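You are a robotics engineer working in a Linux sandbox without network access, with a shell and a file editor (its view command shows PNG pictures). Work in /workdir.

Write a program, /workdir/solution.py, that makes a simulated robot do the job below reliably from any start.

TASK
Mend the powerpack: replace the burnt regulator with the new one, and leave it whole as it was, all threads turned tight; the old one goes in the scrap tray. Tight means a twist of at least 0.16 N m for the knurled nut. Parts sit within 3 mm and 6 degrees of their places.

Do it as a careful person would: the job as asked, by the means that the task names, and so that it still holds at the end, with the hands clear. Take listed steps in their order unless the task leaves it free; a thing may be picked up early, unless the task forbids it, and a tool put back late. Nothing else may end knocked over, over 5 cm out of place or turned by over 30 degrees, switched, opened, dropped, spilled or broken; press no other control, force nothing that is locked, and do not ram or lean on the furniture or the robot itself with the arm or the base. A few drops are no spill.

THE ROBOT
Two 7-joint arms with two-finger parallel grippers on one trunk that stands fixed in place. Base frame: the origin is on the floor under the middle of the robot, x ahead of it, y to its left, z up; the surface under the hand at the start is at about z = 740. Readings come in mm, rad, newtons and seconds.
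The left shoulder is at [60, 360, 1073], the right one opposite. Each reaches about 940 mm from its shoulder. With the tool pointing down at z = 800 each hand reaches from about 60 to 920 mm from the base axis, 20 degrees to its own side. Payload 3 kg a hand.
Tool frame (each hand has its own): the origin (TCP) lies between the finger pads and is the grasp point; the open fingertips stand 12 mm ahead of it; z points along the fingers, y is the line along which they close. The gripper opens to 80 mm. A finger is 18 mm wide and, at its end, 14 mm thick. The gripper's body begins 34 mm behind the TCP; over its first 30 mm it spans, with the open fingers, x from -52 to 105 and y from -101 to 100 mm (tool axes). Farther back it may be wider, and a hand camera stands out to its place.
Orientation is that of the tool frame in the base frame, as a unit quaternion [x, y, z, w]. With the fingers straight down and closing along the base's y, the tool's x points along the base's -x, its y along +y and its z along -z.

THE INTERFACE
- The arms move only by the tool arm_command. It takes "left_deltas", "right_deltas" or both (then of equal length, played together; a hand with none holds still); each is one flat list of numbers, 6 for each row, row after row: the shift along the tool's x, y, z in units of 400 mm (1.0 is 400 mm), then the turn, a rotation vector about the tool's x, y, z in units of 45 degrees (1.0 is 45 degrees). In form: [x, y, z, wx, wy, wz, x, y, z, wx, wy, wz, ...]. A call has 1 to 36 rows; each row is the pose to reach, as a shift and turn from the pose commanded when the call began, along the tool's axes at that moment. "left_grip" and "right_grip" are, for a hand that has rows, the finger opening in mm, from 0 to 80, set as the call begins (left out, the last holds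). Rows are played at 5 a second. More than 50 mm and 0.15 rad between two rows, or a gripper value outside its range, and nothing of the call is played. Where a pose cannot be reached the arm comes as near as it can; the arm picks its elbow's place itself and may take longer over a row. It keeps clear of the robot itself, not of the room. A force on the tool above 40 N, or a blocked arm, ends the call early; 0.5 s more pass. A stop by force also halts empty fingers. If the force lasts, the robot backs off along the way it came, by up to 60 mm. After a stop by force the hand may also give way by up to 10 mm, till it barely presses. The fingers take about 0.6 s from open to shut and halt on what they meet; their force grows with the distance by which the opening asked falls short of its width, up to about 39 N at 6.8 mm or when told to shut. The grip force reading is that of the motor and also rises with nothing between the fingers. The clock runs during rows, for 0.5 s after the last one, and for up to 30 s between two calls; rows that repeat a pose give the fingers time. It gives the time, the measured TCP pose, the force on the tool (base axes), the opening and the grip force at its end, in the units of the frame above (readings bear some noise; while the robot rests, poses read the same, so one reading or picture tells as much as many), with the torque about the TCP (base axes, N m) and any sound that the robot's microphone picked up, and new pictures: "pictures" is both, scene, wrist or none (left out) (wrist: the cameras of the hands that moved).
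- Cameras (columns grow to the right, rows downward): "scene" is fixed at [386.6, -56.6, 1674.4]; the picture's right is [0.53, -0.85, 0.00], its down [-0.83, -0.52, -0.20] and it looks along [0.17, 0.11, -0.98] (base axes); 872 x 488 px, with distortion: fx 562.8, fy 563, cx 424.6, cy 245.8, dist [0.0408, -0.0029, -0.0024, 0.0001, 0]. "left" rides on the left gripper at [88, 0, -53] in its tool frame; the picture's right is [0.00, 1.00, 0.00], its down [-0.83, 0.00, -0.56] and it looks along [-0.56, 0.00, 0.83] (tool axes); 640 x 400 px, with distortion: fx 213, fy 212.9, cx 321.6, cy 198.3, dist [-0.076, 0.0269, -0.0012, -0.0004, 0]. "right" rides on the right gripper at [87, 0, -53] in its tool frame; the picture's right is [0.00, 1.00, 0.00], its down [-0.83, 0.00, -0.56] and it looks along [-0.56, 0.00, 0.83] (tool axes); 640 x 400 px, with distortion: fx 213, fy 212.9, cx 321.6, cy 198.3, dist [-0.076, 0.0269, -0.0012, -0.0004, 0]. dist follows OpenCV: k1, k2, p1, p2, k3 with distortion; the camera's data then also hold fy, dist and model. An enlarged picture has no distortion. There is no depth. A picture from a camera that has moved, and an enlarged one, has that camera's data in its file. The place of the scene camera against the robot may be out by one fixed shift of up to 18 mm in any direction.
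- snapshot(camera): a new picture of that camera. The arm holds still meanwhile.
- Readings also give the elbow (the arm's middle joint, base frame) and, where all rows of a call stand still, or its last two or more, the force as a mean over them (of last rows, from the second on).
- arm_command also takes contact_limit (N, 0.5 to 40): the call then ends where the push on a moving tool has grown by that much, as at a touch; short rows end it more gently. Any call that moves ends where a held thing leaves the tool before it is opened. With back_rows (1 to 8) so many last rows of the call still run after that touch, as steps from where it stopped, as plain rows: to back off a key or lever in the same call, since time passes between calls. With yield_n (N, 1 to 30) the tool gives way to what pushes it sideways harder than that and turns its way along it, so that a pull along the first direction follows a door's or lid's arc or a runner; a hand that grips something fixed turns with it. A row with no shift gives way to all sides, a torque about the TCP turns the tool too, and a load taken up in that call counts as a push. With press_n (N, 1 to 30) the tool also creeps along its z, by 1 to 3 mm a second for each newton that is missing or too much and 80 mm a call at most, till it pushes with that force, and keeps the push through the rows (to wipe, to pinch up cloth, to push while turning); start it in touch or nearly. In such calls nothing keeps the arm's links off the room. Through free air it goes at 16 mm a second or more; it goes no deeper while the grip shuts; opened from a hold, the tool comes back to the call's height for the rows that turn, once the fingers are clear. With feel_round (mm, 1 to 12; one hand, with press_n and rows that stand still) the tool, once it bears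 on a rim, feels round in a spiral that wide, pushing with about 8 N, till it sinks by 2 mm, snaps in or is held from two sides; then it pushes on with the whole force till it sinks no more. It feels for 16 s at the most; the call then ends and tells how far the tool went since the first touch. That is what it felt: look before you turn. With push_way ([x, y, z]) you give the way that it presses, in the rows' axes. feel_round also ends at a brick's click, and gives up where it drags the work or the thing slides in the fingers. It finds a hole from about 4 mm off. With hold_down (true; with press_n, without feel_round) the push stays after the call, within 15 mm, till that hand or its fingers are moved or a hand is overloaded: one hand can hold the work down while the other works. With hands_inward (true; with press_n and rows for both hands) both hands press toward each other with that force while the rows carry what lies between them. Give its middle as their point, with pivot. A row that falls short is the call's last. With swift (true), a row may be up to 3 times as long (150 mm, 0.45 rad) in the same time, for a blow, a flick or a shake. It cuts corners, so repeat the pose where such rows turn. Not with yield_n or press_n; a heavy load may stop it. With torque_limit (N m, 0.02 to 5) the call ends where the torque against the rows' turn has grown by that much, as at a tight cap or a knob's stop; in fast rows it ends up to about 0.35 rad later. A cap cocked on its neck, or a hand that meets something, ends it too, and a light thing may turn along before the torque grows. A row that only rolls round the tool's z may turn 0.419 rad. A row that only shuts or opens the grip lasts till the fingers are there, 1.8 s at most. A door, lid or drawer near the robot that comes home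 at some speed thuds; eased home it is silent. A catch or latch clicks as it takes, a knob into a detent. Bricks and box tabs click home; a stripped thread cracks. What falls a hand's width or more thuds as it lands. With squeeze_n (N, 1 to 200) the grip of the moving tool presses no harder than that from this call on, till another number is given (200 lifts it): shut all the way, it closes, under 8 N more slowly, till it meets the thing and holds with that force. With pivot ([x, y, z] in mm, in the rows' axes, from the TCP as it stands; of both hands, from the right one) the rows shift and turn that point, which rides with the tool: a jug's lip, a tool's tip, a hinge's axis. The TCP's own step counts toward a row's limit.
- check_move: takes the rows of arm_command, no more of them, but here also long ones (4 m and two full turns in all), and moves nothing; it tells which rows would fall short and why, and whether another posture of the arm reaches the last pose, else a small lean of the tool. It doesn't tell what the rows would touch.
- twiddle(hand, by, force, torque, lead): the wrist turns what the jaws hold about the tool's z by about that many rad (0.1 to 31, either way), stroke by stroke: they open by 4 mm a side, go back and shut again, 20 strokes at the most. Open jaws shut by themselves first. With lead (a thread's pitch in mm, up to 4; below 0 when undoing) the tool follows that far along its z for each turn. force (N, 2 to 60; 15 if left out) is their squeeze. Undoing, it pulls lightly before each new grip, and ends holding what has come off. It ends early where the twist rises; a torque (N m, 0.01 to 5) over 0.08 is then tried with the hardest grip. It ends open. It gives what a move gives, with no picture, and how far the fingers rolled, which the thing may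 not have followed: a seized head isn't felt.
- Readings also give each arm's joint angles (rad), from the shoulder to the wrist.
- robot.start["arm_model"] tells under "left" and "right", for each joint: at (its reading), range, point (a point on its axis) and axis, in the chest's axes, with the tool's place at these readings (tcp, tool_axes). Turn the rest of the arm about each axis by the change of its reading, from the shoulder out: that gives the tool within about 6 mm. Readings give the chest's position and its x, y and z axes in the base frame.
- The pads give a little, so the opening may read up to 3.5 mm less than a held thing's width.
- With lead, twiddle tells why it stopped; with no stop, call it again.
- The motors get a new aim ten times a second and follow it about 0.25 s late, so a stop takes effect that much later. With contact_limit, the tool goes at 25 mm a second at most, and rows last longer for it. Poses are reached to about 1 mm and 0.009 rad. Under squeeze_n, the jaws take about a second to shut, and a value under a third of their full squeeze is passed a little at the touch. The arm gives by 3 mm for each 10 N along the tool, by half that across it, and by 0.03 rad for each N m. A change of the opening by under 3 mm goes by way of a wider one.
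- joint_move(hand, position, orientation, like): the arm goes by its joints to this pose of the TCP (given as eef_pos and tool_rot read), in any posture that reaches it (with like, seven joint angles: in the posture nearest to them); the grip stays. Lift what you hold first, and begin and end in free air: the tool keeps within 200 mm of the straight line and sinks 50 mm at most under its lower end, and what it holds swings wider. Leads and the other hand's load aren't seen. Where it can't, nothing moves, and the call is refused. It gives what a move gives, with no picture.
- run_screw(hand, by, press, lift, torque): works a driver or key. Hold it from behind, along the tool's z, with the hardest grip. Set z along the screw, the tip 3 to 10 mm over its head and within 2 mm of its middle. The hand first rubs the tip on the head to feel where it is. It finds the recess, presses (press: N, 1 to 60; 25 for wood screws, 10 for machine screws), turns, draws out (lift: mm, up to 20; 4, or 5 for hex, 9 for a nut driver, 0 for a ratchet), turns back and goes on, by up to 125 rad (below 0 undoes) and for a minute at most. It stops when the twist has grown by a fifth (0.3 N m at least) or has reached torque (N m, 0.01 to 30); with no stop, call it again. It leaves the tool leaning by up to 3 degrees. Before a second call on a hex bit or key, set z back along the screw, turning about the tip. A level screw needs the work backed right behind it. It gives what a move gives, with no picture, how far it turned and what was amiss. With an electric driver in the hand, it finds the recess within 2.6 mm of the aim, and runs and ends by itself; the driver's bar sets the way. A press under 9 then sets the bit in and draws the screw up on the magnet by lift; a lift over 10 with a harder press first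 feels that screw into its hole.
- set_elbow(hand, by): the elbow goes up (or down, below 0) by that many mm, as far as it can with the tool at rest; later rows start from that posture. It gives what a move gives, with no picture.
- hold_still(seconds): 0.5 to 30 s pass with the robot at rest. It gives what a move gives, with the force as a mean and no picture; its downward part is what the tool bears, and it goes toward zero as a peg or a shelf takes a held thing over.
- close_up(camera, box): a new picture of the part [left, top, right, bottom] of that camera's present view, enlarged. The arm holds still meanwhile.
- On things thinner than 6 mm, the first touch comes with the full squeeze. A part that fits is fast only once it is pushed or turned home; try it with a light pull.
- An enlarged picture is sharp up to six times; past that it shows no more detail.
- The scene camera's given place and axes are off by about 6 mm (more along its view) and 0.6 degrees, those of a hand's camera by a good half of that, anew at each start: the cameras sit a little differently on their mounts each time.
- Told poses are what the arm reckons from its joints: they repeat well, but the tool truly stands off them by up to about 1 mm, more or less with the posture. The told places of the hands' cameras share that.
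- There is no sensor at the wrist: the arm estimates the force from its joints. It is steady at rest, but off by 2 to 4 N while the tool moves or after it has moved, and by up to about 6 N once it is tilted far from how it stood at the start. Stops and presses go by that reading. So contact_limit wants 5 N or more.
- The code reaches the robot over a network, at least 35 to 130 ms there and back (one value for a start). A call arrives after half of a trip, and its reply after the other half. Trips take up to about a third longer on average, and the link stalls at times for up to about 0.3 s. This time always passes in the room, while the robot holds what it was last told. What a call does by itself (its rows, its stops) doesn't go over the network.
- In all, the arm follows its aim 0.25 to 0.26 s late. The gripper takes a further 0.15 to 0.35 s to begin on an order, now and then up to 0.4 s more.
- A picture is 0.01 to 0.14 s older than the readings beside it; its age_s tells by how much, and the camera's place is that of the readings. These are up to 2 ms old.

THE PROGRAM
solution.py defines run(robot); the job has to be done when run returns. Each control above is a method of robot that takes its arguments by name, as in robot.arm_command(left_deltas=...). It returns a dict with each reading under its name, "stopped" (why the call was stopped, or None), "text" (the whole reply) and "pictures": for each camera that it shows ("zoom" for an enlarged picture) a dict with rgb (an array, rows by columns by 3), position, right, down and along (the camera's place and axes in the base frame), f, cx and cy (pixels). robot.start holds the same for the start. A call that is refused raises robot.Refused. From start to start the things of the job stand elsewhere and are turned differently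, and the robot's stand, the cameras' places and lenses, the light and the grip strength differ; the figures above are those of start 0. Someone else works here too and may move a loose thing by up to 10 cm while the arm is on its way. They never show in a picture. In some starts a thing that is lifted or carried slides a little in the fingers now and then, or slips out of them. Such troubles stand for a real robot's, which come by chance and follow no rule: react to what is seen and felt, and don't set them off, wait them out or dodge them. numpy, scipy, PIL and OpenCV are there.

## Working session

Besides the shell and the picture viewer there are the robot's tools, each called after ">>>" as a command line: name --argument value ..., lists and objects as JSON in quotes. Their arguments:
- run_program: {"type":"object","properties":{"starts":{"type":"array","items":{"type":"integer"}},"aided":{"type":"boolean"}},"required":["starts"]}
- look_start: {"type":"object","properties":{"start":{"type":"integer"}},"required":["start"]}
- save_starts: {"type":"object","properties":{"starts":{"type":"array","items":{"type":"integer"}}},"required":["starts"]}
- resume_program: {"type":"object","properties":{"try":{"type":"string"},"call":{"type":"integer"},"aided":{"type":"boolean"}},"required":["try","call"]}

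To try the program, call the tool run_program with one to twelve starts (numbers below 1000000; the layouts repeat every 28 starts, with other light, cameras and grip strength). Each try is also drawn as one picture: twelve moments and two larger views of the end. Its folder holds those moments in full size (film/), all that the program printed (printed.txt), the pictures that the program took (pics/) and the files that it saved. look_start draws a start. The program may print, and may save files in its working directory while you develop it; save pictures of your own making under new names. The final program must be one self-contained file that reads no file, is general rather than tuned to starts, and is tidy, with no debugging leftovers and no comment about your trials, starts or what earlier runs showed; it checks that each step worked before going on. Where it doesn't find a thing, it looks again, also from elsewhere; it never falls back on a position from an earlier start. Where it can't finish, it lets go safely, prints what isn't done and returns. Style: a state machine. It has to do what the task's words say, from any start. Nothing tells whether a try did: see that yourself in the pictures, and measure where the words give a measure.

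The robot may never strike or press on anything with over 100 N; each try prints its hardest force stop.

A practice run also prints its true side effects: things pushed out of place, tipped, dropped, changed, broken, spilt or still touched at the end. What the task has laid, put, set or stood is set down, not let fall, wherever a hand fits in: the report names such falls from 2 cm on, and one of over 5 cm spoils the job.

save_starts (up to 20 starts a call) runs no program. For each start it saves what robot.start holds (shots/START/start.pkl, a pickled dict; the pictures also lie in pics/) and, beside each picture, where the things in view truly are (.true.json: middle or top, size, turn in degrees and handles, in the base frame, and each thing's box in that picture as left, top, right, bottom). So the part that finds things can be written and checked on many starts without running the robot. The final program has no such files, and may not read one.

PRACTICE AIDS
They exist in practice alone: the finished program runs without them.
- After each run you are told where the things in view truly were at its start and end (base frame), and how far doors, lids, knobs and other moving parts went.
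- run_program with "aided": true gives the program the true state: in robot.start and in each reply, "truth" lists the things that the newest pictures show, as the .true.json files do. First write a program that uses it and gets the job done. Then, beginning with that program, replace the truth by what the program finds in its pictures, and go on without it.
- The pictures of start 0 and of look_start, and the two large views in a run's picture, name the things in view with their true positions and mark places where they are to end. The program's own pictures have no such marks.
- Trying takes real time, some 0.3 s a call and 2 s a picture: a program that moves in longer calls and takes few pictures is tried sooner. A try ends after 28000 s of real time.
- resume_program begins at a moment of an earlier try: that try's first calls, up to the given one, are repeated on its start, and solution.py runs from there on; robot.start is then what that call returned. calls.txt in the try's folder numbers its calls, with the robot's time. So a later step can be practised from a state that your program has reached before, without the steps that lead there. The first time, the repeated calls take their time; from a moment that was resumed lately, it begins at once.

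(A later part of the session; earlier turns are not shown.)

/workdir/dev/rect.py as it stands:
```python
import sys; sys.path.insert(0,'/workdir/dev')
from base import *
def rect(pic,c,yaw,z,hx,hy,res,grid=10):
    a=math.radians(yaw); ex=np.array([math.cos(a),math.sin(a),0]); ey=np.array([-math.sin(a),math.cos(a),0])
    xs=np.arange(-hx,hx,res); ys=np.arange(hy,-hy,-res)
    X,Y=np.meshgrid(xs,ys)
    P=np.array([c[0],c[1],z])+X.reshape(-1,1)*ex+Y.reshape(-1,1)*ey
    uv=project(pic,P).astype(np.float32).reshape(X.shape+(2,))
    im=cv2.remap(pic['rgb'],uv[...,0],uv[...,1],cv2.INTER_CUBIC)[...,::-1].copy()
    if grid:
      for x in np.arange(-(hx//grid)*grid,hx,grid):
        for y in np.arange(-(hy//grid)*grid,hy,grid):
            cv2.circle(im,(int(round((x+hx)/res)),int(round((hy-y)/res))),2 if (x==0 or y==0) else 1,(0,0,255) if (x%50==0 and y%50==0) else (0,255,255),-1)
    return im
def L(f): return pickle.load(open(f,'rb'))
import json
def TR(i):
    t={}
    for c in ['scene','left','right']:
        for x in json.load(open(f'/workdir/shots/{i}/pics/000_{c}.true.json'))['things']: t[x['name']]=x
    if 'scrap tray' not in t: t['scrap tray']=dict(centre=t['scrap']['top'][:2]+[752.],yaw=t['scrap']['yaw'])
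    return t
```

```bash
cd /workdir; cat dev/src/70_job*
```

```text
# ---------------------------------------------------------------- the job

TIGHT = 0.3             # N m: the twist to which the nut is turned, well over what counts as tight
LEAST_TIGHT = 0.2       # and what will do where the fingers slip before that
MOST_SETBACKS = 9       # in any one state


class State(Enum):
    """The steps of the job, in their order."""
    SURVEY = "find the table and the things on it"
    MAKE_ROOM = "draw the pack off the wall if the hands need the room"
    UNDO_NUT = "undo the nut and lay it aside"
    LIFT_COVER = "lay the cover aside"
    LIFT_SINK = "lay the heat sink aside"
    SCRAP_OLD = "put the burnt regulator in the scrap tray"
    FIT_NEW = "seat the new regulator"
    FIT_SINK = "seat the heat sink"
    FIT_COVER = "seat the cover"
    START_NUT = "start the nut on its thread"
    TIGHTEN_NUT = "turn the nut tight"
    PUT_BACK = "put the pack back where it stood"
    WITHDRAW = "take the hands clear"
    DONE = "nothing"

    def onward(self):
        """This state and those after it."""
        states = list(State)
        return states[states.index(self):]


class Job(Crew):
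    """One method for each state; it ends well or raises a Setback."""

    def __init__(self, robot):
        super().__init__(robot)
        self.home = None        # the pose that the pack was drawn away from

    def survey(self):
        scene = self.scene
        unsure = [arm for arm in self.arms if not arm.calibrate()]
        views = {arm: arm.snapshot() for arm in self.arms}
        scene.table = Table.find(views.values()) or Table.find([self.overview()])
        if scene.table is None:
            raise Setback("the table is not in sight")
        for arm in unsure:
            self.travel(arm, scene.lookout(arm, 0))
            arm.calibrate()
        for thing in (scene.cover, scene.new, scene.tray):
            self.find(thing, None if any(arm.parked for arm in self.arms) else views)

    def make_room(self):
        home = self.scene.base.pose if self.home is None else self.home
        goal = self.scene.roomier_place(home)
        if goal is not None:
            self.home = home
            self.move_pack(goal, 6)

    def undo_nut(self):
        scene, nut = self.scene, self.scene.nut
        self.make_ready(nut)
        if not nut.seated:
            self.lay_aside(nut, scene.nut_spots)
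            return
        arm, sweep = self.reach_for_nut(undoing=True)
        while True:
            self.stroke(arm, -sweep, HARDEST if scene.undone < 0.3 else FIRM, 0.4)
            if scene.undone > THREAD_TURNS - 1.5 and self.nut_is_free(arm):
                break
            if scene.undone > 3 * THREAD_TURNS:
                raise Setback("the nut does not come off")
            self.swing_back(arm, sweep)
        scene.undone = THREAD_TURNS
        hold = tool_down((0, 0, nut.handle[1]), 0)
        nut.pose = arm.aim @ inverse(hold)
        self.take(nut, Grasp(arm, hold, arm.gap))
        self.lay(arm, scene.resting_place(arm, scene.nut_spots(nut)))

    def lift_cover(self):
        self.lay_aside(self.scene.cover, self.scene.table_spots)

    def lift_sink(self):
        self.lay_aside(self.scene.sink, self.scene.table_spots)

    def scrap_old(self):
        scene, old, tray = self.scene, self.scene.old, self.scene.tray
        self.locate(tray)
        self.locate(old)
        # One that has slipped into the tray is set down anew only where that is easy.
        easy = tilt_of(old.pose) < TOPPLED and any(grasp.cost < BRUSH_COST for grasp in scene.takes(old))
        if easy or not scene.in_tray(old):
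            self.make_ready(old)
            arm, goal = self.fetch(old, scene.tray_spots, lambda grasp: True)
            goal = inverse(tray.pose) @ goal
            self.travel(arm, self.above(arm, tray.pose @ goal @ inverse(arm.held)))
            self.watch(arm, tray, 12)
            self.lay(arm, tray.pose @ goal)
            self.watch(arm, tray, 4)
        if not scene.in_tray(old):
            raise Setback("the burnt regulator is not in the tray")
        scene.things.remove(old)

    def fit_new(self):
        self.fit(self.scene.new)

    def fit_sink(self):
        self.fit(self.scene.sink)

    def fit_cover(self):
        self.fit(self.scene.cover)

    def start_nut(self):
        scene, nut = self.scene, self.scene.nut
        self.make_ready(nut)
        if nut.seated:
            # It has slipped on to its stud, and may sit cocked there.
            self.undo_nut()
        scene.undone = THREAD_TURNS
        strokes = self.strokes()
        arm, goal = self.fetch(nut, scene.seat_spots, lambda grasp: grasp.arm is strokes.arm and not grasp.lean)
        sweep = strokes.last - strokes.first

        def takes_thread():
            arm.roll(sweep, 0.14, press_n=4, free=False)
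            if arm.holds() and not self.nut_is_free(arm):
                return True
            arm.roll(-sweep, free=False)
            return False

        self.insert(arm, spun(goal, strokes.last - yaw_of(goal @ inverse(arm.held))), takes_thread)
        nut.seated, scene.undone = True, THREAD_TURNS - sweep / math.tau
        self.release(arm)

    def tighten_nut(self):
        scene = self.scene
        arm, sweep = self.reach_for_nut(undoing=False)
        while scene.undone > 0:
            turned = self.stroke(arm, min(sweep, math.tau * scene.undone + 0.1), FIRM, 0.3, 0.25)
            self.swing_back(arm, -turned)
            if turned < 0.1:
                break
        self.twist_home(arm, sweep)

    def put_back(self):
        if self.home is not None:
            self.move_pack(self.home, 1.5)
            if self.scene.strokes().arm:
                self.twist_home(*self.reach_for_nut(undoing=False))

    def withdraw(self):
        for arm in self.arms:
            if self.scene.table and not arm.parked:
                self.park(arm)

    # ------------------------------------------------------------ what the states share

    def lay_aside(self, part, spots):
        self.make_ready(part)
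        if not self.scene.on_table(part):
            self.lay(*self.fetch(part, spots, is_upright))

    def fit(self, part):
        scene = self.scene
        self.make_ready(part)
        if part.seated:
            return
        arm, goal = self.fetch(part, scene.seat_spots, is_upright)
        self.insert(arm, goal)
        part.pose, part.fallen = goal, True
        self.release(arm)
        self.watch(arm, part, 3)
        scene.settle(part)
        if not part.seated:
            raise Setback(f"the {part.name} is not on its seat")

    def move_pack(self, goal, within):
        """Carry the closed pack by its nut, just off the table, till it stands that near the goal."""
        scene, nut = self.scene, self.scene.nut
        while np.linalg.norm(offset(scene.base.pose, goal) * (1, 1, 0, 0, 0, 40)) > within:
            grasp = scene.pack_grasp(goal)
            arm = grasp.arm
            self.reach_for(nut, grasp)
            self.grip(arm, nut, grasp.width, HARDEST)
            start, end = arm.aim, goal @ inverse(scene.base.pose) @ arm.aim
            self.must(arm, arm.rise(12, 2, free=False), "lifting the pack")
            arm.play(path(arm.aim, shifted(end, UP * 12), 4, 0.03), free=False)
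            arm.rise(start[2, 3] - 5 - arm.aim[2, 3], 1.5, contact_limit=10, free=False)
            scene.note(scene.cover, arm.pose @ inverse(start) @ scene.cover.pose)
            self.release(arm)
            self.watch(arm, scene.cover, 8)
            within += 1.5

    # ------------------------------------------------------------ the nut on its stud

    def strokes(self):
        strokes = self.scene.strokes()
        if strokes.arm is None:
            raise Setback("no hand can turn the nut where the pack stands")
        return strokes

    def reach_for_nut(self, undoing):
        """Bring the open fingers round the nut, ready for a stroke; gives the arm and its sweep."""
        nut, strokes = self.scene.nut, self.strokes()
        nut.pose = self.scene.seat_of(nut)
        hold = tool_down((0, 0, nut.handle[1]), (strokes.first if undoing else strokes.last) - yaw_of(nut.pose))
        self.reach_for(nut, Grasp(strokes.arm, hold, nut.handle[3]))
        return strokes.arm, strokes.last - strokes.first

    def stroke(self, arm, angle, squeeze, turn, torque=None):
        """Grip the nut and turn it in rows of that turn, up to the torque; gives how far it went."""
        self.grip(arm, self.scene.nut, self.scene.nut.handle[3], squeeze)
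        before = arm.aim
        arm.roll(angle, turn, free=False, **({"torque_limit": torque} if torque else {}))
        turned = offset(before, arm.aim)[5]
        self.scene.undone -= turned / math.tau
        return turned

    def swing_back(self, arm, angle):
        """Open the fingers, turn them back round the nut and follow it along its thread."""
        scene, nut = self.scene, self.scene.nut
        arm.set_fingers(NUT_OPENING)
        self.must(arm, arm.roll(angle), "turning back")
        place = (*nut.pose[:2, 3], scene.seat_of(nut)[2, 3] + nut.handle[1])
        self.must(arm, arm.move(tool_down(place, yaw_of(arm.aim))), "at the nut")

    @staticmethod
    def nut_is_free(arm):
        """Pull lightly at the gripped nut; a free one stays raised."""
        before = arm.pose[2, 3]
        arm.rise(2.2, free=False)
        if arm.pose[2, 3] - before > 1.3:
            return True
        arm.rise(-2.2, free=False)
        return False

    def twist_home(self, arm, sweep):
        """Turn the nut slowly with the hardest grip, till twice running the twist has risen to tight."""
        sweep, twist, stops = min(sweep, 60 * DEG), TIGHT, 0
        for _ in range(20):
            turned = self.stroke(arm, sweep, HARDEST, 0.04, twist)
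            stops = stops + 1 if "torque" in (arm.reading["stopped"] or "") else 0
            self.swing_back(arm, -turned)
            if stops == 2:
                self.scene.undone = 0
                self.release(arm)
                return
            if not stops and self.scene.undone < -0.25:
                twist = max(twist - 0.04, LEAST_TIGHT)
        raise Setback("the nut does not get tight")


def run(robot):
    job, state, setbacks = Job(robot), State.SURVEY, 0
    while state is not State.DONE and setbacks <= MOST_SETBACKS + 2:
        try:
            if setbacks:
                job.let_go()
            if setbacks >= MOST_SETBACKS:
                job.withdraw()
                break
            if setbacks >= 2:
                job.review()
            getattr(job, state.name.lower())()
            state, setbacks = state.onward()[1], 0
        except (Setback, robot.Refused) as setback:
            print(f"Setback while trying to {state.value}: {setback}.")
            setbacks += 1
    if state is State.DONE:
        print("The powerpack is mended.")
    else:
        print("Not done:", "; ".join(step.value for step in state.onward()[:-1]) + ".")
```

```bash
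cd /workdir; cat dev/src/20_edges* dev/src/30_view* dev/src/35_find*
```

```text
# ---------------------------------------------------------------- edge models

# Weights on red, green and blue that tell the inside of an edge from its outside.
LIGHTER = np.array([1.0, 1.0, 1.0]) / 3
DARKER = -LIGHTER
REDDER = np.array([1.0, -1.0, 0.0])
GREENER = np.array([-0.5, 1.0, -0.5])
LESS_GREEN = np.array([0.5, -1.5, 0.3])
BLUER = np.array([-0.5, -0.5, 1.0])
MORE_RED = np.array([1.0, 0.0, 0.0])
MORE_BLUE = np.array([0.0, 0.0, 1.0])

# When an edge shows: always, or as the wall below or above it faces the camera or not.
ALWAYS, FACING, AVERTED = 0, 1, -1


@dataclass
class Edges:
    """Points on a thing's edges, each with its direction, outward side and contrast."""
    at: np.ndarray
    along: np.ndarray
    out: np.ndarray
    tint: np.ndarray
    shows: np.ndarray
    signed: np.ndarray      # False where the contrast may go either way
    face: np.ndarray        # the normal of a face that has to be in sight, or zero

    def __add__(self, other):
        return Edges(*(np.concatenate(pair) for pair in zip(vars(self).values(),
                                                            vars(other).values())))

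    def moved(self, pose):
        turn = pose[:3, :3].T
        return replace(self, at=carry(pose, self.at), along=self.along @ turn, out=self.out @ turn,
                       face=self.face @ turn)

    def either_way(self):
        return replace(self, signed=np.zeros_like(self.signed))

    def on_face(self, normal):
        return replace(self, face=np.broadcast_to(normal, self.at.shape))

    def shown_to(self, camera):
        """Which of them show from that place."""
        towards = camera - self.at
        towards /= np.linalg.norm(towards, axis=1, keepdims=True)
        return ((np.sum(self.face * (towards - 0.06 * self.face), 1) >= 0)
                & ((self.shows == ALWAYS) | (self.shows * np.sum(self.out * towards, 1) > 0.05)))


def edges_at(at, out, tint, shows=ALWAYS, along=None):
    at = np.array(at, float)
    out = np.broadcast_to(np.array(out, float), at.shape)
    along = np.cross(UP, out) if along is None else np.broadcast_to(along, at.shape)
    count = len(at)
    return Edges(at, along, out, np.tile(tint, (count, 1)), np.full(count, shows), np.ones(count, bool),
                 np.zeros_like(at))


def line(start, end, out, tint, count, shows=ALWAYS):
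    way = np.subtract(end, start, dtype=float)
    return edges_at(np.linspace(start, end, count), out, tint, shows, way / np.linalg.norm(way))


def circle(x, y, z, radius, tint, count, shows=ALWAYS):
    out = np.array([heading(2 * math.pi * (k + 0.5) / count) for k in range(count)])
    return edges_at(out * radius + (x, y, z), out, tint, shows)


def rectangle(x, y, z, length, width, tint, counts, corner=1.0, shows=ALWAYS):
    """The four sides of a level rectangle, short of its corners."""
    a, b = length / 2, width / 2
    sides = []
    for side in (-1, 1):
        for along in np.linspace(corner - a, a - corner, counts[0] + 2)[1:-1]:
            sides.append(((x + along, y + side * b, z), (0, side, 0)))
        for across in np.linspace(corner - b, b - corner, counts[1] + 2)[1:-1]:
            sides.append(((x + side * a, y + across, z), (side, 0, 0)))
    return edges_at([at for at, _ in sides], [out for _, out in sides], tint, shows)


def joined(edges):
    edges = list(edges)
    return sum(edges[1:], edges[0])


def crease(at, one, other, tint):
    """Points where faces with these normals meet; they show where only one of them is in sight."""
    along = np.cross(one, other)
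    along /= np.linalg.norm(along, axis=-1, keepdims=True)
    return joined(edges_at(at, out, tint, AVERTED, along).on_face(face)
                  for face, out in ((one, other), (other, one)))


def box_outline(size, tint):
    """The outline of a box that stands on the origin, from whichever side it is seen."""
    half, edges = np.divide(size, 2), []
    for one, other in combinations(np.vstack([np.eye(3), -np.eye(3)]), 2):
        if one @ other == 0:
            along = np.abs(np.cross(one, other))
            at = (one + other + UP) * half + np.outer(spaced(along @ half - 4.5, 5), along)
            edges.append(crease(at, one, other, tint))
    return joined(edges)


def drum_outline(radius, low, high, tint):
    """The outline of an upright cylinder, from whichever side it is seen."""
    out, before, after = (np.array([heading((turn + by) * DEG) for turn in range(0, 360, 15)])
                          for by in (0, -15, 15))
    return (crease(out * radius + UP * high, out, UP, tint) + crease(out * radius + UP * low, out, -UP, tint)
            + joined(crease(out * radius + UP * z, before, after, tint) for z in np.linspace(low, high, 5)[1:-1]))


# ---------------------------------------------------------------- pictures

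def camera_pose(picture):
    """The camera's told pose, with the picture's right, down and depth as its axes."""
    pose = np.eye(4)
    axes = np.column_stack([picture["right"], picture["down"], picture["along"]])
    pose[:3, :3] = Rotation.from_matrix(axes).as_matrix()
    pose[:3, 3] = picture["position"]
    return pose


def lookup(image, pixels):
    """The image's values at any array of pixel places."""
    flat = pixels.reshape(-1, 2).astype(np.float32)
    grid = np.pad(flat, ((0, -len(flat) % 512), (0, 0))).reshape(-1, 512, 2)
    values = cv2.remap(image, grid, None, cv2.INTER_LINEAR, borderMode=cv2.BORDER_REPLICATE)
    values = values.reshape((-1,) + image.shape[2:])[:len(flat)]
    return values.reshape(pixels.shape[:-1] + image.shape[2:])


class Lens:
    """Maps points in a camera's axes to its pixels."""

    def __init__(self, picture):
        self.focal = np.array([picture["f"], picture.get("fy", picture["f"])], float)
        self.centre = np.array([picture["cx"], picture["cy"]], float)
        self.dist = np.array(picture.get("dist", np.zeros(5)), float)
        self.size = np.array(picture["rgb"].shape[1::-1])

    def pixels(self, points):
        """Points behind the camera or far to its side land outside the picture."""
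        depth = np.maximum(points[..., 2], 1e-3)
        x, y = np.clip(points[..., 0] / depth, -3, 3), np.clip(points[..., 1] / depth, -3, 3)
        k1, k2, p1, p2, k3 = self.dist
        r2 = x * x + y * y
        gain = 1 + r2 * (k1 + r2 * (k2 + r2 * k3))
        bent = np.stack([x * gain + 2 * p1 * x * y + p2 * (r2 + 2 * x * x),
                         y * gain + 2 * p2 * x * y + p1 * (r2 + 2 * y * y)], -1)
        return np.where(points[..., 2:] > 5, bent * self.focal + self.centre, -1e3)


@dataclass
class Fit:
    """A pose that was matched to a picture."""
    pose: np.ndarray
    matched: int
    shown: int
    merit: float = -math.inf    # the edges that match, as far as they are plain, less those that do not

    @property
    def share(self):
        return self.matched / max(self.shown, 1)


class View:
    """One picture with its camera's pose, and a mask of what the hand leaves in sight."""

    def __init__(self, picture, pose, tool=None):
        self.lens = Lens(picture)
        self.pose, self.tool = pose, tool
        self.rgb = cv2.GaussianBlur(picture["rgb"].astype(np.float32), (0, 0), 0.7)
        self.open = np.zeros(self.rgb.shape[:2], np.uint8)
        self.open[2:-2, 2:-2] = 1

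    def pixels(self, points):
        return self.lens.pixels(carry(inverse(self.pose), points))

    def in_sight(self, pixels):
        column, row = np.moveaxis(np.clip(pixels, 0, self.lens.size - 1).round().astype(int), -1, 0)
        return self.open[row, column] > 0

    def hide(self, points):
        """Mask the outline of a convex body."""
        outline = cv2.convexHull(self.pixels(points).round().astype(np.int32))
        cv2.fillConvexPoly(self.open, outline, 0)

    @cached_property
    def colours(self):
        """Each pixel's colour against the table's, which cancels the light and the camera's cast."""
        red, green, blue = np.moveaxis(np.log(self.rgb + 8), -1, 0)
        colours = np.dstack([red - green, blue - green, green])
        greenish = (red + blue - 2 * green < -0.27) & (red - green < -0.05) & (blue - green < 0.05)
        return colours - np.median(colours[greenish] if greenish.any() else colours.reshape(-1, 3), 0)

    def likeness(self, colour, points, unseen=0.0):
        """How far each point shows the colour, from 0 to 1."""
        pixels = self.pixels(points)
        shows = lookup(cv2.inRange(self.colours, *colour), pixels) / np.float32(255)
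        return np.where(self.in_sight(pixels), shows, np.float32(unseen))

    def find_edges(self, edges, pose, reach):
        """Seek each edge within reach (mm) of where the pose puts it.

        Gives the edges that should show, the picture's normal to each, its
        pixels per mm, the pixel where it was found, and its strength there.
        """
        edges = edges.moved(pose)
        at, along, out = edges.at, edges.along, edges.out
        pixel = self.pixels(at)
        tangent = self.pixels(at + 0.2 * along) - pixel
        tangent /= np.linalg.norm(tangent, axis=1, keepdims=True) + 1e-9
        normal = tangent[:, ::-1] * (1, -1)
        scale = np.sum((self.pixels(at + 0.2 * out) - pixel) * normal, 1) / 0.2
        normal *= np.sign(scale)[:, None]
        shown = np.flatnonzero(self.in_sight(pixel) & (np.abs(scale) > 0.05)
                               & edges.shown_to(self.pose[:3, 3]))
        pixel, tangent, normal = pixel[shown], tangent[shown], normal[shown]
        scale = np.abs(scale[shown])
        if not len(shown):
            return shown, normal, scale, pixel, np.zeros(0)
        limit = np.maximum(reach * scale, 1.5)
        count = int(2 * limit.max()) + 4
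        steps = np.arange(-count, count + 1) * 0.5
        probe = pixel[:, None] + steps[None, :, None] * normal[:, None]
        colours = sum(lookup(self.rgb, probe + side * tangent[:, None]) for side in (-1.2, 0, 1.2)) / 3
        profile = np.einsum("nsc,nc->ns", colours, edges.tint[shown])
        drop = (profile[:, :-4] - profile[:, 4:]) / (colours.mean((1, 2))[:, None] + 30)
        drop, steps = np.where(edges.signed[shown, None], drop, np.abs(drop)), steps[2:-2]
        middle = drop[:, 1:-1]
        peak = (middle >= drop[:, :-2]) & (middle > drop[:, 2:]) & (np.abs(steps[1:-1]) <= limit[:, None])
        nearness = 1 - 0.5 * (steps[1:-1] / limit[:, None]) ** 2
        best = np.argmax(np.where(peak, middle * nearness, -1), 1) + 1
        rows = np.arange(len(shown))
        before, top, after = (drop[rows, best + k] for k in (-1, 0, 1))
        fraction = np.clip(0.5 * (before - after) / np.minimum(before - 2 * top + after, -1e-6), -1, 1)
        found = pixel + (steps[best] + 0.5 * fraction)[:, None] * normal
        return shown, normal, scale, found, peak[rows, best - 1] * top

    def fit(self, edges, start, slack, reaches=(2.5, 2.0, 1.5, 1.0, 0.7, 0.5), prior=None):
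        """Match edges to the picture; slack is how far each of the six freedoms may stray."""
        pose, prior = start, start if prior is None else prior
        nudges = np.array([0.05] * 3 + [0.001] * 3)
        nudged = [make_pose(step[:3], step[3:]) for step in np.diag(nudges)]
        for reach in reaches:
            shown, normal, scale, found, strength = self.find_edges(edges, pose, reach)
            good = strength > 0.025
            if good.sum() < 8:
                return Fit(pose, 0, len(shown))
            at, normal, scale, found = edges.at[shown[good]], normal[good], scale[good], found[good]
            here = self.pixels(carry(pose, at))
            miss = np.sum((found - here) * normal, 1)
            slope = np.column_stack([np.sum((self.pixels(carry(pose @ nudge, at)) - here) * normal, 1)
                                     for nudge in nudged]) / nudges
            noise = np.maximum(0.3 * reach * scale, 0.5)
            pull = 1 / np.square(slack)
            step = np.zeros(6)
            for _ in range(4):
                weight = 1 / noise ** 2 / (1 + ((miss - slope @ step) / noise) ** 2) ** 2
                step = np.linalg.solve(slope.T @ (slope * weight[:, None]) + np.diag(pull),
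                                       slope.T @ (miss * weight) + pull * offset(pose, prior))
            pose = pose @ make_pose(step[:3], step[3:])
        matched = np.abs(miss - slope @ step) < np.maximum(0.3 * scale, 0.7)
        plain = np.minimum(strength[good][matched] / 0.08, 1).sum()
        return Fit(pose, int(matched.sum()), len(shown), plain - 0.4 * len(shown))

    def contrast(self, edges, poses, step):
        """For each pose, how well the picture's contrasts agree with the edges."""
        seen_from = inverse(self.pose) @ np.asarray(poses)
        shown = edges.shown_to(inverse(seen_from[len(poses) // 2])[:3, 3])
        colours, sight = [], True
        for side in (-step, step):
            points = (edges.at + side * edges.out)[shown]
            pixels = self.lens.pixels(points @ seen_from[:, :3, :3].transpose(0, 2, 1)
                                      + seen_from[:, None, :3, 3])
            colours.append(lookup(self.rgb, pixels))
            sight = sight & self.in_sight(pixels)
        inner, outer = colours
        drop = np.einsum("pnc,nc->pn", inner - outer, edges.tint[shown]) / ((inner + outer).mean(2) / 2 + 30)
        return np.sum(np.clip(np.where(edges.signed[shown], drop, np.abs(drop)), -0.15, 0.25) * sight, 1)

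    def best_fit(self, edges, expected, starts, slack, step=1.0):
        """The best match among fits from the expected pose and the most promising of many others."""
        order = np.argsort(-self.contrast(edges, starts, step))[:4]
        fits = [self.fit(edges, start, slack, prior=expected) for start in [expected, *(starts[k] for k in order)]]
        most = max(fit.matched for fit in fits)
        return next(fit for fit in fits if fit.matched >= 0.97 * most)


# ---------------------------------------------------------------- finding things

# How far a fit may stray, freedom by freedom.
STANDING = (5, 5, 0.3, 0.003, 0.003, 0.1)   # for a thing that stands on something level
ASKEW = (5, 5, 5, 0.08, 0.08, 0.1)          # for one that need not
TUMBLED = (8, 8, 8, 0.2, 0.2, 0.2)          # and for one that may lie any way up


class Table:
    """The table top; its frame has x along it and y towards the wall behind it."""

    def __init__(self, pose, half):
        self.pose, self.half = pose, np.array(half, float)

    @staticmethod
    def find(views):
        """The rectangle round the largest green area in these views, or None."""
        cell = 4
        grid = level_grid(np.arange(-200, 1400, cell), np.arange(-1100, 1100, cell)) + UP * TABLE_Z
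        green = np.max([view.likeness(GREEN, grid) for view in views], 0) > 0.5
        green = cv2.morphologyEx(green.astype(np.uint8), cv2.MORPH_OPEN, np.ones((5, 5)))
        count, labels, sizes, _ = cv2.connectedComponentsWithStats(green)
        if count < 2 or sizes[1:, cv2.CC_STAT_AREA].max() * cell ** 2 < 1e5:
            return None
        top = grid[labels == 1 + np.argmax(sizes[1:, cv2.CC_STAT_AREA])][:, :2]
        middle, (length, width), angle = cv2.minAreaRect(top.astype(np.float32))
        if length < width:
            length, width, angle = width, length, angle + 90
        pose = flat_pose(*middle, TABLE_Z, angle * DEG)
        if pose[:2, 1] @ middle < 0:
            pose = spun(pose, math.pi)
        table = Table(pose, (length / 2, width / 2))
        for view in views:
            table.refine(view)
        return table

    def refine(self, view):
        """Match the edge along the wall, where this view shows it from near enough."""
        a, b = self.half
        edge = line((20 - a, b, 0), (a - 20, b, 0), (0, 1, 0), GREENER, 120)
        fit = view.fit(edge, self.pose, (0.01, 4, 0.01, 1e-5, 1e-5, 0.005), reaches=(10, 6, 4, 3))
        if fit.matched >= 25:
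            self.pose = fit.pose

    def local(self, points):
        return carry(inverse(self.pose), points)

    def to_wall(self, points):
        return self.half[1] + 2 - self.local(points)[..., 1]

    def to_rim(self, points):
        return np.min(self.half - np.abs(self.local(points)[..., :2]), -1)

    def grid(self, cell, margin=0.0):
        xs, ys = (np.arange(-half - margin, half + margin, cell) for half in self.half)
        return carry(self.pose, level_grid(xs, ys))


def sightings(view, thing, table, foot, others):
    """Scores and rough poses where the view's colours suggest the thing, with its foot that high."""
    cell = 3
    grid = table.grid(cell, 30)
    layers = [view.likeness(patch.colour, grid + UP * (foot + patch.centre[2]), 0.25)
              for patch in thing.patches]
    yaws = [0] if thing.round else np.arange(0, 180 if thing.twofold else 360, 7.5) * DEG
    scores = np.ones((len(yaws),) + grid.shape[:2], np.float32)
    for score, yaw in zip(scores, yaws):
        for patch, layer in zip(thing.patches, layers):
            share = cv2.filter2D(layer, -1, patch.kernel(yaw, cell))
            score *= 1 - share if patch.border else share
    best, found = scores.max(0) * (table.to_rim(grid) > 0), []
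    if foot and not thing.seated:
        best *= room(grid[..., None, :], others) < 20
    for _ in range(2):
        cell_at = np.unravel_index(np.argmax(best), best.shape)
        if best[cell_at] < 0.15:
            break
        yaw = yaw_of(table.pose) + yaws[np.argmax(scores[(slice(None), *cell_at)])]
        found.append((float(best[cell_at]), flat_pose(*grid[cell_at][:2], TABLE_Z + foot, yaw)))
        best[np.linalg.norm(grid - grid[cell_at], axis=2) < thing.size[1]] = 0
    return found


def match(view, thing, guess, doubt, slack):
    """The fit of a thing whose outline lies within doubt (mm) of where the guess puts it."""
    turns = [0] if thing.round else spaced(doubt, 1.6) / (thing.size[0] / 2)
    shifts = box_points(spaced(doubt, 1.6), spaced(doubt, 1.6), [0]) @ guess[:3, :3].T
    starts = [shifted(pose, shift) for turn in turns for pose in [spun(guess, turn)] for shift in shifts]
    fit = view.best_fit(thing.edges, guess, starts, (*slack[:5], 1e-4) if thing.round else slack)
    if thing.twofold and thing.seat and not thing.seated:
        # Only its two holes, one wide and one narrow, tell which way round it lies.
        reverse = view.fit(thing.edges, fit.pose @ flat_pose(0, 0, 0, math.pi), slack)
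        if reverse.matched >= fit.matched + 7:
            return reverse
    return fit


def recognise(view, thing, guess):
    """The best fit of a fallen part whose middle is about where the guess puts it, whichever way up."""
    if thing.round:
        tips = [(tip, 0) for tip in range(0, 181, 30)]
    else:
        tips = [(90, 0), (0, 90), *((over + x, y) for over in (0, 180)
                                    for x, y in ((0, 0), (20, 0), (0, 20), (0, -20)))]
    edges = thing.solid.moved(make_pose(-thing.middle))
    places = carry(guess, thing.middle) + box_points(spaced(10, 2.5), spaced(10, 2.5), [0])
    fits = []
    for tip in tips:
        starts = []
        for yaw in range(0, 360, 20 if thing.round else 8):
            turn = Rotation.from_euler("xyz", (*tip, yaw), degrees=True).as_rotvec()
            poses = poses_at(places, [make_pose(turn=turn)])
            scores = view.contrast(edges, poses, 1.7)
            starts.append((scores.max(), poses[np.argmax(scores)]))
        starts.sort(key=lambda start: -start[0])
        for _, start in starts[:5]:
            fit = view.fit(edges, start, TUMBLED, (3.5, 3, 2.5, 2, 1.5))
            fits.append(view.fit(edges, fit.pose, TUMBLED))
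    best = max(fits, key=lambda fit: fit.merit)
    return replace(best, pose=best.pose @ make_pose(-thing.middle))
```

```bash
cd /workdir; cat dev/hook.py dev/tips.py dev/audit.py dev/sum.py dev/kin_test.py; ls runs | tail -20
```

```text
# ================================================================ dev hook
import time as _time, pickle as _pickle, traceback as _tb
_log = None
_truth = {}
_now = dict(clock=0.0, n=0, job=None)
_NAMES = {"cover": "powerpack cover"}
def _say(*a):
    _log.write("%6.1f #%d " % (_now["clock"], _now["n"]) + " ".join(str(x) for x in a) + "\n"); _log.flush()
def _r(v, n=1): return "[" + " ".join("%.*f" % (n, x) for x in np.ravel(v)) + "]"
def _true(thing):
    t = _truth.get(_NAMES.get(thing.name, thing.name))
    if t is None or "centre" not in t: return None
    return flat_pose(*t["centre"][:2], t["foot_top_z"][0], t["yaw"] * DEG), t["tilt"]
def _err(thing, pose):
    if _now["job"] and thing not in _now["job"].scene.things and pose is not None and thing.name in _truth:
        return "MID %s tilt %.1f/%s" % (_r(carry(pose, thing.middle) - _truth[thing.name]["centre"]), tilt_of(pose) / DEG, _truth[thing.name]["tilt"])
    t = _true(thing)
    if t is None or pose is None: return ""
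    return "ERR %s yaw %.1f tilt %.1f/%s" % (_r(pose[:3, 3] - t[0][:3, 3]), 0 if thing.round else wrap(yaw_of(pose) - yaw_of(t[0])) / DEG, tilt_of(pose) / DEG, t[1])
class _Robot:
    def __init__(s, robot): s._r = robot; s.start = robot.start; s.Refused = robot.Refused
    def __getattr__(s, name):
        def call(**kw):
            try: r = getattr(s._r, name)(**kw)
            except s.Refused as e:
                _say("REFUSED", name, e); raise
            _now["n"] += 1; _now["clock"] = r.get("clock", _now["clock"])
            t = r.get("truth")
            if t is not None:
                for x in (t["things"] if isinstance(t, dict) else t):
                    o = _truth.get(x["name"])
                    if o and "centre" in x and np.linalg.norm(np.subtract(o["centre"], x["centre"])) > 6 and "MAKE_ROOM" != _now.get("state") != "PUT_BACK" and not any(a.load and _NAMES.get(a.load.name, a.load.name) == x["name"] for a in _now["job"].arms):
                        _say("   TRUTH moved", x["name"], o["centre"], o["yaw"], "->", x["centre"], x["yaw"], x["tilt"])
                    _truth[x["name"]] = x
            if name in ("close_up", "snapshot"):
                _now["pic"] = list(r["pictures"].values())[0]
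            elif name == "arm_command":
                h = "left" if "left_deltas" in kw else "right"
                q = Rotation.from_quat(r[h + "_tool_rot"]).as_matrix(); tab = _now["job"].scene.table
                extra = [x for x in r["text"].split("\n") if x and not x.startswith(("left", "right", "chest", "clock", "stopped", "truth"))]
                _say(" ", h[0], len(kw[h + "_deltas"]) // 6, {k: v for k, v in kw.items() if "deltas" not in k}, _r(r[h + "_eef_pos"]), "yaw %.0f" % (math.atan2(q[1, 0], q[0, 0]) / DEG),
                     "F", _r(r[h + "_wrist_force"]), "Tz %.2f" % r[h + "_ft_torque"][2], "gap", r[h + "_finger_gap"], r[h + "_gripper_force"],
                     "ELBOW %.0f" % tab.to_wall(np.array(r[h + "_elbow"])) if tab and tab.to_wall(np.array(r[h + "_elbow"])) < 110 else "",
                     "STOP " + r["stopped"][:90] if r["stopped"] else "", str(extra)[:200] if extra else "")
            else: _say(" ", name, kw, r["text"][-200:])
            return r
        return call
def _wrap(cls, name, before=None, after=None):
    f = getattr(cls, name)
    def g(self, *a, **k):
        if before: before(self, *a, **k)
        r = f(self, *a, **k)
        if after: after(r, self, *a, **k)
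        return r
    setattr(cls, name, g)
def _bf(r, self, *a, **k): _now["fit"] = r
_match = match
def match(*a, **k):
    _now["fit"] = _match(*a, **k); return _now["fit"]
_wrap(View, "best_fit", after=_bf)
def _keep(tag, **k):
    _pickle.dump(dict(pic=_now["pic"], truth=dict(_truth), **k), open("%s_%03d.pkl" % (tag, _now["n"]), "wb"))
def _gl(r, self, arm, thing, pose, doubt, *a, **k):
    f = _now["fit"]
    _say("glance", thing.name, "share %.2f/%d" % (f.share, f.shown), "NONE" if r is None else "", "step", _r(f.pose[:3, 3] - pose[:3, 3]), "%.1f" % (wrap(yaw_of(f.pose) - yaw_of(pose)) / DEG), _err(thing, f.pose), "load" if arm.load else "",
         "REL " + _r(offset(self.scene.seat_of(thing), f.pose) * [1, 1, 1, 57, 57, 57], 2) if thing.seat and self.scene.base.pose is not None and np.linalg.norm(offset(self.scene.seat_of(thing), f.pose)[:3]) < 5 and thing is not self.scene.anchor() else "")
    if f.share < 0.62: _keep("gl", thing=thing.name, pose=pose, mount=arm.mount, gap=arm.gap, doubt=doubt)
_wrap(Crew, "glance", after=_gl)
_check = Crew.check_load
def _cl(self, arm):
    h = arm.held
    try: return _check(self, arm)
    finally:
        f = _now["fit"]; o = offset(inverse(h), inverse(arm.held))
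        _say("load", arm.load.name, "share %.2f/%d" % (f.share, f.shown), "step", _r(arm.held[:3, 3] - h[:3, 3]), _r(o[3:] / DEG), _err(arm.load, arm.pose @ arm.held))
        if f.share < 0.62: _keep("ld", thing=arm.load.name, held=h, mount=arm.mount, gap=arm.gap)
Crew.check_load = _cl
_td = Crew.touch_down
def _td2(arm, goal, *a):
    r = _td(arm, goal, *a); _say("lower", arm.load.name, "height %.1f" % r, "off", _r(offset(goal, arm.pose @ arm.held) * [1, 1, 1, 57, 57, 57])); return r
Crew.touch_down = staticmethod(_td2)
_wrap(Crew, "spot", after=lambda r, s, views, thing: _say("spot", thing.name, None if r is None else _r(r[:3, 3]), _err(thing, r)))
_wrap(Arm, "calibrate", after=lambda r, s: _say("calibrate", s.hand, r, "share %.2f" % _now["fit"].share, _r(offset(MOUNT, s.mount)[:3], 2)))
_wrap(Scene, "plan", after=lambda p, s, thing, *a: _say("plan", thing.name, p.grasp.arm.hand, "turn %.0f lean %.0f skew %.0f" % (yaw_of(p.grasp.hold) / DEG, p.grasp.lean / DEG, p.grasp.skew / DEG), "cost %.0f" % p.cost, "RELAY" if p.relay else "", _r(p.goal[:3, 3], 0)))
def _ex(r, self, arm, thing, pose):
    t = _truth.get(thing.name)
    _say("examine", thing.name, None if r is None else "share %.2f/%d merit %.0f tilt %.0f at %s" % (r.share, r.shown, r.merit, tilt_of(r.pose) / DEG, _r(carry(r.pose, thing.middle))), "TRUE %s %s" % (t["tilt"], t["centre"]) if t else "")
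    if r is None or not t or abs(tilt_of(r.pose) / DEG - t["tilt"]) > 12: _keep("ex", thing=thing.name, pose=pose, mount=arm.mount, gap=arm.gap)
_wrap(Crew, "examine", after=_ex)
_wrap(Scene, "tipping", after=lambda p, s, thing, top: _say("TIP", thing.name, _r(thing.size), p.grasp.arm.hand, "turn %.0f lean %.0f by %.0f left %.0f cost %.0f" % (yaw_of(p.grasp.hold) / DEG, p.grasp.lean / DEG, tilt_of(p.goal) / DEG, math.acos(np.clip(p.goal[2, :3] @ top, -1, 1)) / DEG, p.cost), _r(p.goal[:3, 3], 0)))
_wrap(Scene, "roomier_place", after=lambda p, s, h: _say("roomier", None if p is None else _r(offset(h, p) * [1, 1, 1, 57, 57, 57], 0)))
for _s in State:
    if _s is not State.DONE: _wrap(Job, _s.name.lower(), before=lambda self, _s=_s: _now.update(state=_s.name) or _say("=====", _s.name, "turns %.2f" % self.scene.undone, "real %.0f" % (_time.time() - _now["t0"])))
_wrap(Job, "__init__", after=lambda r, self, robot: _now.update(job=self))
_Setback_init = Setback.__init__
def _si(self, *a):
    _say("!!!!! SETBACK", *a); _Setback_init(self, *a)
Setback.__init__ = _si
_run = run
def run(robot):
    global _log
    _log = open("log.txt", "w"); _now["t0"] = _time.time()
    for x in (lambda t: t["things"] if isinstance(t, dict) else t)(robot.start.get("truth") or []): _truth[x["name"]] = x
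    try: _run(_Robot(robot))
    except Exception:
        _say(_tb.format_exc()); raise
    _say("END real %.0f" % (_time.time() - _now["t0"]))


import random as _random
def _topple(job, part, times):
    scene = job.scene
    for k in range(times):
        job.locate(part)
        lying, top = part.as_it_lies(); scene.settle(lying)
        plan = scene.tipping(lying, -top)
        part.lost = part.fallen = True
        job.reach_for(lying, plan.grasp); job.take(lying, plan.grasp); job.set_down(plan.grasp.arm, plan.goal)
        plan.grasp.arm.snapshot(); _say("TOPPLED", _truth[part.name]); print("TOPPLED", part.name, _truth[part.name]["tilt"])

def _after(name, parts):
    f = getattr(Job, name); done = []
    def g(self):
        f(self)
        if not done and _now.get("state") == name.upper():
            done.append(1)
            for part in parts(self.scene):
                try: _topple(self, part, 2)
                except Setback as e: print("TOPPLE FAILED", e); self.let_go()
    setattr(Job, name, g)
_after("undo_nut", lambda s: [s.nut])
_after("lift_sink", lambda s: [s.sink, s.new])


_run2 = run
def run(robot):
    _run2(robot)
    job = _now["job"]
    if not job.scene.nut.seated: return
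    try:
        if job.scene.strokes().arm is None: return
        arm, _ = job.reach_for_nut(False)
    except Setback: return
    def yaw():
        arm.zoom(carry(job.scene.nut.pose, job.scene.nut.corners(10))); return _truth["knurled nut"]["yaw"]
    arm.set_fingers(0, squeeze_n=200); y0 = yaw(); p = arm.pose; t0 = arm.reading[arm.hand + "_ft_torque"][2]; out = []; g = arm.reading[arm.hand + "_gripper_force"]
    for k in range(5):
        arm.roll(8 * DEG, 0.04, free=False); t = arm.reading[arm.hand + "_ft_torque"][2]; q = arm.pose
        out.append("%.0f/%.0f:%.2f%s" % (offset(p, q)[5] / DEG, wrap((y0 - yaw()) * DEG) / DEG, t - t0, " CRACK" if "crack" in arm.reading["text"] else ""))
    print("AUDIT grip", g, " ".join(out))
    job.release(arm); job.withdraw()
import sys,glob,re
for d in sys.argv[1:]:
    try: L=open(d+'/log.txt').read().split('\n')
    except FileNotFoundError: print(d,'no log'); continue
    print('###',d.split('/')[-1],L[-2][:60]); st=''; el=999; sh={}
    for l in L:
        if '=====' in l: st=l.split()[3]
        m=re.search(r'ELBOW (-?\d+)',l)
        if m: el=min(el,int(m.group(1)))
        show=False
        if any(k in l for k in('SETBACK','TRUTH','REFUSED','Traceback','Error')): show=True
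        if 'roomier [' in l or 'RELAY' in l or ('calibrate' in l and 'True share 1.00' not in l and 'True share 0.9' not in l): show=True
        if 'STOP' in l and "'contact_limit': 6" not in l and 'torque grew' not in l: show=True
        m=re.search(r'lower (.*) height (-?[\d.]+)',l)
        if m and abs(float(m.group(2)))>1.2 and not(m.group(1)=='knurled nut' and 5.3<float(m.group(2))<6.9): show=True
        m=re.search(r'(glance|load) .* share ([\d.]+)/(\d+)',l)
        if m and (float(m.group(2))<0.65 or int(m.group(3))<25): show=True
        m=re.search(r'(glance|load) .*ERR \[(\S+) (\S+) (\S+)\] yaw (\S+) tilt (\S+)/',l)
        if m and float(m.group(6))<1.5 and (max(abs(float(m.group(2))),abs(float(m.group(3))))>1.8 or abs(float(m.group(4)))>2.2 or abs(float(m.group(5)))>1.5): show=True
        m=re.search(r'load .* step \[(\S+) (\S+) (\S+)\] \[\S+ (\S+)',l)
        if m and 'glance' not in l and (abs(float(m.group(3)))>6 or abs(float(m.group(4)))>6): show=True
        if show: print('  ',st[:10],re.sub(r"'(left|right)_grip'","g",' '.join(l.split()[1:])).replace("'contact_limit'","cl").replace('stopped in row','row')[:210])
    if el<999: print('   elbow',el)
import sys; sys.path.insert(0,'/workdir/dev')
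from rect import *
import re,ast
for i in range(0,28,3):
    s=L(f'shots/{i}/start.pkl'); o=[]
    for h in ['left','right']:
        R=Rot.from_quat(s[h+'_tool_rot']).as_matrix(); pic=s['pictures'][h]
        o.append((np.round(R.T@(pic['position']-s[h+'_eef_pos']),1),np.round(R.T@pic['along'],3),pic['f'],pic['cx'],pic['cy'],pic['dist'][0]))
    print(i,o, s['chest position'])
s=L('shots/1/start.pkl')
def fk(m,q):
    R=np.eye(3);t=np.zeros(3);P=[];A=[]
    for p,a,d in zip(np.array(m['point']),np.array(m['axis']),np.array(q)-m['at']):
        a=a/np.linalg.norm(a)
        P.append(R@p+t);A.append(R@a)
        r=Rot.from_rotvec(a*d).as_matrix(); t=R@(p-r@p)+t; R=R@r
    return R@m['tcp']+t+[0,0,1073],R@np.array(m['tool_axes']).T,np.array(P)+[0,0,1073],np.array(A)
m=s['arm_model']['left']
rows=[]
for f in ['005','006','007','008']:
  for l in open(f'runs/{f}_start1/printed.txt'):
    g=re.search(r' p (\[.*?\]) q (\[.*?\]).* J (\[.*?\])',l)
    if g: rows.append([np.array(ast.literal_eval(x)) for x in g.groups()])
err=[fk(m,q)[0]-p for p,_,q in rows]; print(np.mean(err,0),np.std(err,0),np.abs(err).max(0))
q=np.array(m['at'])
for k,(p,r,qq) in enumerate(rows):
    p0,R0,_,_=fk(m,q); R1=Rot.from_quat(r).as_matrix(); w=Rot.from_matrix(R1@R0.T).as_rotvec()
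    for u in np.linspace(0,1,12)[1:]:
        for it in range(2):
            pc,Rc,P,A=fk(m,q); J=np.vstack([np.cross(A,pc-P).T/1000,A.T])
            e=np.r_[(p0+(p-p0)*u-pc)/1000,Rot.from_matrix(Rot.from_rotvec(w*u).as_matrix()@R0@Rc.T).as_rotvec()]
            q=q+np.linalg.pinv(J)@e
    if k in(0,2,3,4) or k>len(rows)-60 and k%4==0: print(k,np.round(q,2),qq)
021_start23
021_start24
021_start25
021_start7
022_start0
022_start1
022_start10
022_start13
022_start15
022_start2
022_start22
022_start25
022_start3
022_start5
022_start7
022_start9
023_start29
023_start31
023_start37
023_start50
```

```bash
cd /workdir; ls runs/023_start29 | head -30; head -c 1200 runs/023_start29/calls.txt; echo; cat runs/023_start*/printed.txt | cut -c1-220 | head -80
```

```text
calls.txt
ex_155.pkl
ex_156.pkl
ex_157.pkl
ex_158.pkl
ex_159.pkl
ex_163.pkl
ex_164.pkl
ex_165.pkl
ex_166.pkl
ex_168.pkl
ex_266.pkl
ex_267.pkl
ex_268.pkl
ex_269.pkl
film
film.png
gl_260.pkl
ld_237.pkl
ld_239.pkl
ld_243.pkl
ld_247.pkl
ld_249.pkl
log.txt
pics
printed.txt
solution.py
1 0.1 s close_up
2 0.2 s close_up
3 0.4 s snapshot
4 0.5 s snapshot
5 1.8 s close_up
6 2.2 s close_up
7 2.7 s close_up
8 4.6 s arm_command
9 7.8 s arm_command
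10 7.9 s close_up
11 8.1 s close_up
12 9.5 s arm_command
13 9.6 s close_up
14 11.4 s arm_command
15 12.6 s arm_command
16 14.2 s arm_command
17 15.7 s arm_command
18 17.3 s arm_command
19 18.0 s arm_command
20 19.4 s arm_command
21 21.0 s arm_command
22 22.0 s arm_command
23 23.6 s arm_command
24 24.4 s arm_command
25 25.9 s arm_command
26 27.5 s arm_command
27 28.7 s arm_command
28 30.3 s arm_command
29 31.0 s arm_command
30 32.6 s arm_command
31 34.3 s arm_command
32 35.5 s arm_command
33 37.0 s arm_command
34 37.8 s arm_command
35 39.4 s arm_command
36 41.0 s arm_command
37 42.2 s arm_command
38 43.7 s arm_command
39 44.5 s arm_command
40 46.1 s arm_command
41 47.7 s arm_command
42 48.8 s arm_command
43 50.4 s arm_command
44 51.2 s arm_command
45 52.8 s arm_command
46 54.4 s arm_command
47 55.5 s arm_command
48 57.1 s arm_command
49 57.9 s arm_command
50 59.3 s arm_command
51 60.9 s arm_command
52 62.3 s arm_command
53 63.9 s arm_command
54 64.7 s arm_command
55 66.0 s arm_command
56 67.6 s arm_command
57 68.8 s arm_comman
TOPPLED knurled nut 90
TOPPLED knurled nut 180
Setback while trying to lay the heat sink aside: the left arm stopped lowering the heat sink: stopped in row 19 (left hand): the force on the tool changed by as much as was asked; the commanded pose now lies on the row's
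TOPPLE FAILED the left arm stopped lowering the heat sink: stopped in row 16 (left hand): the force on the tool changed by as much as was asked; the commanded pose now lies on the row's line, as far along as the tool got
Setback while trying to lay the heat sink aside: the left arm stopped lowering the heat sink: stopped in row 19 (left hand): the force on the tool changed by as much as was asked; the commanded pose now lies on the row's
Setback while trying to lay the heat sink aside: the left arm stopped on its way: out of reach.
Setback while trying to lay the heat sink aside: the left arm stopped on its way: out of reach.
Setback while trying to lay the heat sink aside: the left arm stopped on its way: out of reach.
Setback while trying to lay the heat sink aside: the left arm stopped on its way: out of reach.
Setback while trying to lay the heat sink aside: the left arm stopped on its way: out of reach.
Setback while trying to lay the heat sink aside: the left arm stopped on its way: out of reach.
Setback while trying to lay the heat sink aside: the left arm stopped on its way: out of reach.
Setback while trying to lay the heat sink aside: the left arm stopped on its way: out of reach.
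Setback while trying to lay the heat sink aside: the left arm stopped on its way: out of reach.
Setback while trying to lay the heat sink aside: the left arm stopped on its way: out of reach.
Not done: lay the heat sink aside; put the burnt regulator in the scrap tray; seat the new regulator; seat the heat sink; seat the cover; start the nut on its thread; turn the nut tight; put the pack back where it stood;
TOPPLE FAILED the right arm stopped lowering the knurled nut: stopped in row 19 (right hand): the force on the tool changed by as much as was asked; the commanded pose now lies on the row's line, as far along as the tool
Setback while trying to undo the nut and lay it aside: the right arm stopped lowering the knurled nut: out of reach.
Setback while trying to lay the heat sink aside: the right arm stopped lowering the heat sink: out of reach.
TOPPLED heat sink 90
TOPPLE FAILED the heat sink is nowhere to be seen
TOPPLE FAILED the right arm stopped on its way: out of reach
Setback while trying to seat the heat sink: no hand can turn the heat sink over where it lies.
Setback while trying to seat the heat sink: no hand can turn the heat sink over where it lies.
Setback while trying to seat the heat sink: no hand can turn the heat sink over where it lies.
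Setback while trying to seat the heat sink: no hand can turn the heat sink over where it lies.
Setback while trying to seat the heat sink: no hand can turn the heat sink over where it lies.
Setback while trying to seat the heat sink: no hand can turn the heat sink over where it lies.
Setback while trying to seat the heat sink: no hand can turn the heat sink over where it lies.
Setback while trying to seat the heat sink: no hand can turn the heat sink over where it lies.
Setback while trying to seat the heat sink: no hand can turn the heat sink over where it lies.
Not done: seat the heat sink; seat the cover; start the nut on its thread; turn the nut tight; put the pack back where it stood; take the hands clear.
TOPPLED knurled nut 90
TOPPLED knurled nut 180
TOPPLE FAILED the right arm stopped lowering the heat sink: stopped in row 19 (right hand): the force on the tool changed by as much as was asked; the commanded pose now lies on the row's line, as far along as the tool g
TOPPLE FAILED the right arm stopped on its way: stopped in row 14 (right hand): the arm was blocked; the commanded pose is now the measured one
The powerpack is mended.
AUDIT grip 37.3 7/3:0.25 15/7:0.27 23/7:0.16 32/7:0.05 39/7:0.24
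Setback while trying to undo the nut and lay it aside: the left arm stopped lowering the knurled nut: stopped in row 16 (left hand): the held thing left the tool; the commanded pose is now the measured one.
TOPPLED knurled nut 90
TOPPLED knurled nut 180
TOPPLED heat sink 90
TOPPLE FAILED no hand can turn the heat sink over where it lies
TOPPLE FAILED the right arm stopped lowering the new regulator: stopped in row 15 (right hand): the force on the tool changed by as much as was asked; the commanded pose now lies on the row's line, as far along as the to
Setback while trying to lay the heat sink aside: the right arm stopped lowering the new regulator: stopped in row 19 (right hand): the force on the tool changed by as much as was asked; the commanded pose now lies on the
Setback while trying to lay the heat sink aside: no hand can turn the heat sink over where it lies.
Setback while trying to lay the heat sink aside: no hand can turn the heat sink over where it lies.
Setback while trying to lay the heat sink aside: no hand can turn the heat sink over where it lies.
Setback while trying to lay the heat sink aside: no hand can turn the heat sink over where it lies.
Setback while trying to lay the heat sink aside: no hand can turn the heat sink over where it lies.
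Setback while trying to lay the heat sink aside: no hand can turn the heat sink over where it lies.
Setback while trying to lay the heat sink aside: no hand can turn the heat sink over where it lies.
Setback while trying to lay the heat sink aside: no hand can turn the heat sink over where it lies.
Not done: lay the heat sink aside; put the burnt regulator in the scrap tray; seat the new regulator; seat the heat sink; seat the cover; start the nut on its thread; turn the nut tight; put the pack back where it stood;
```

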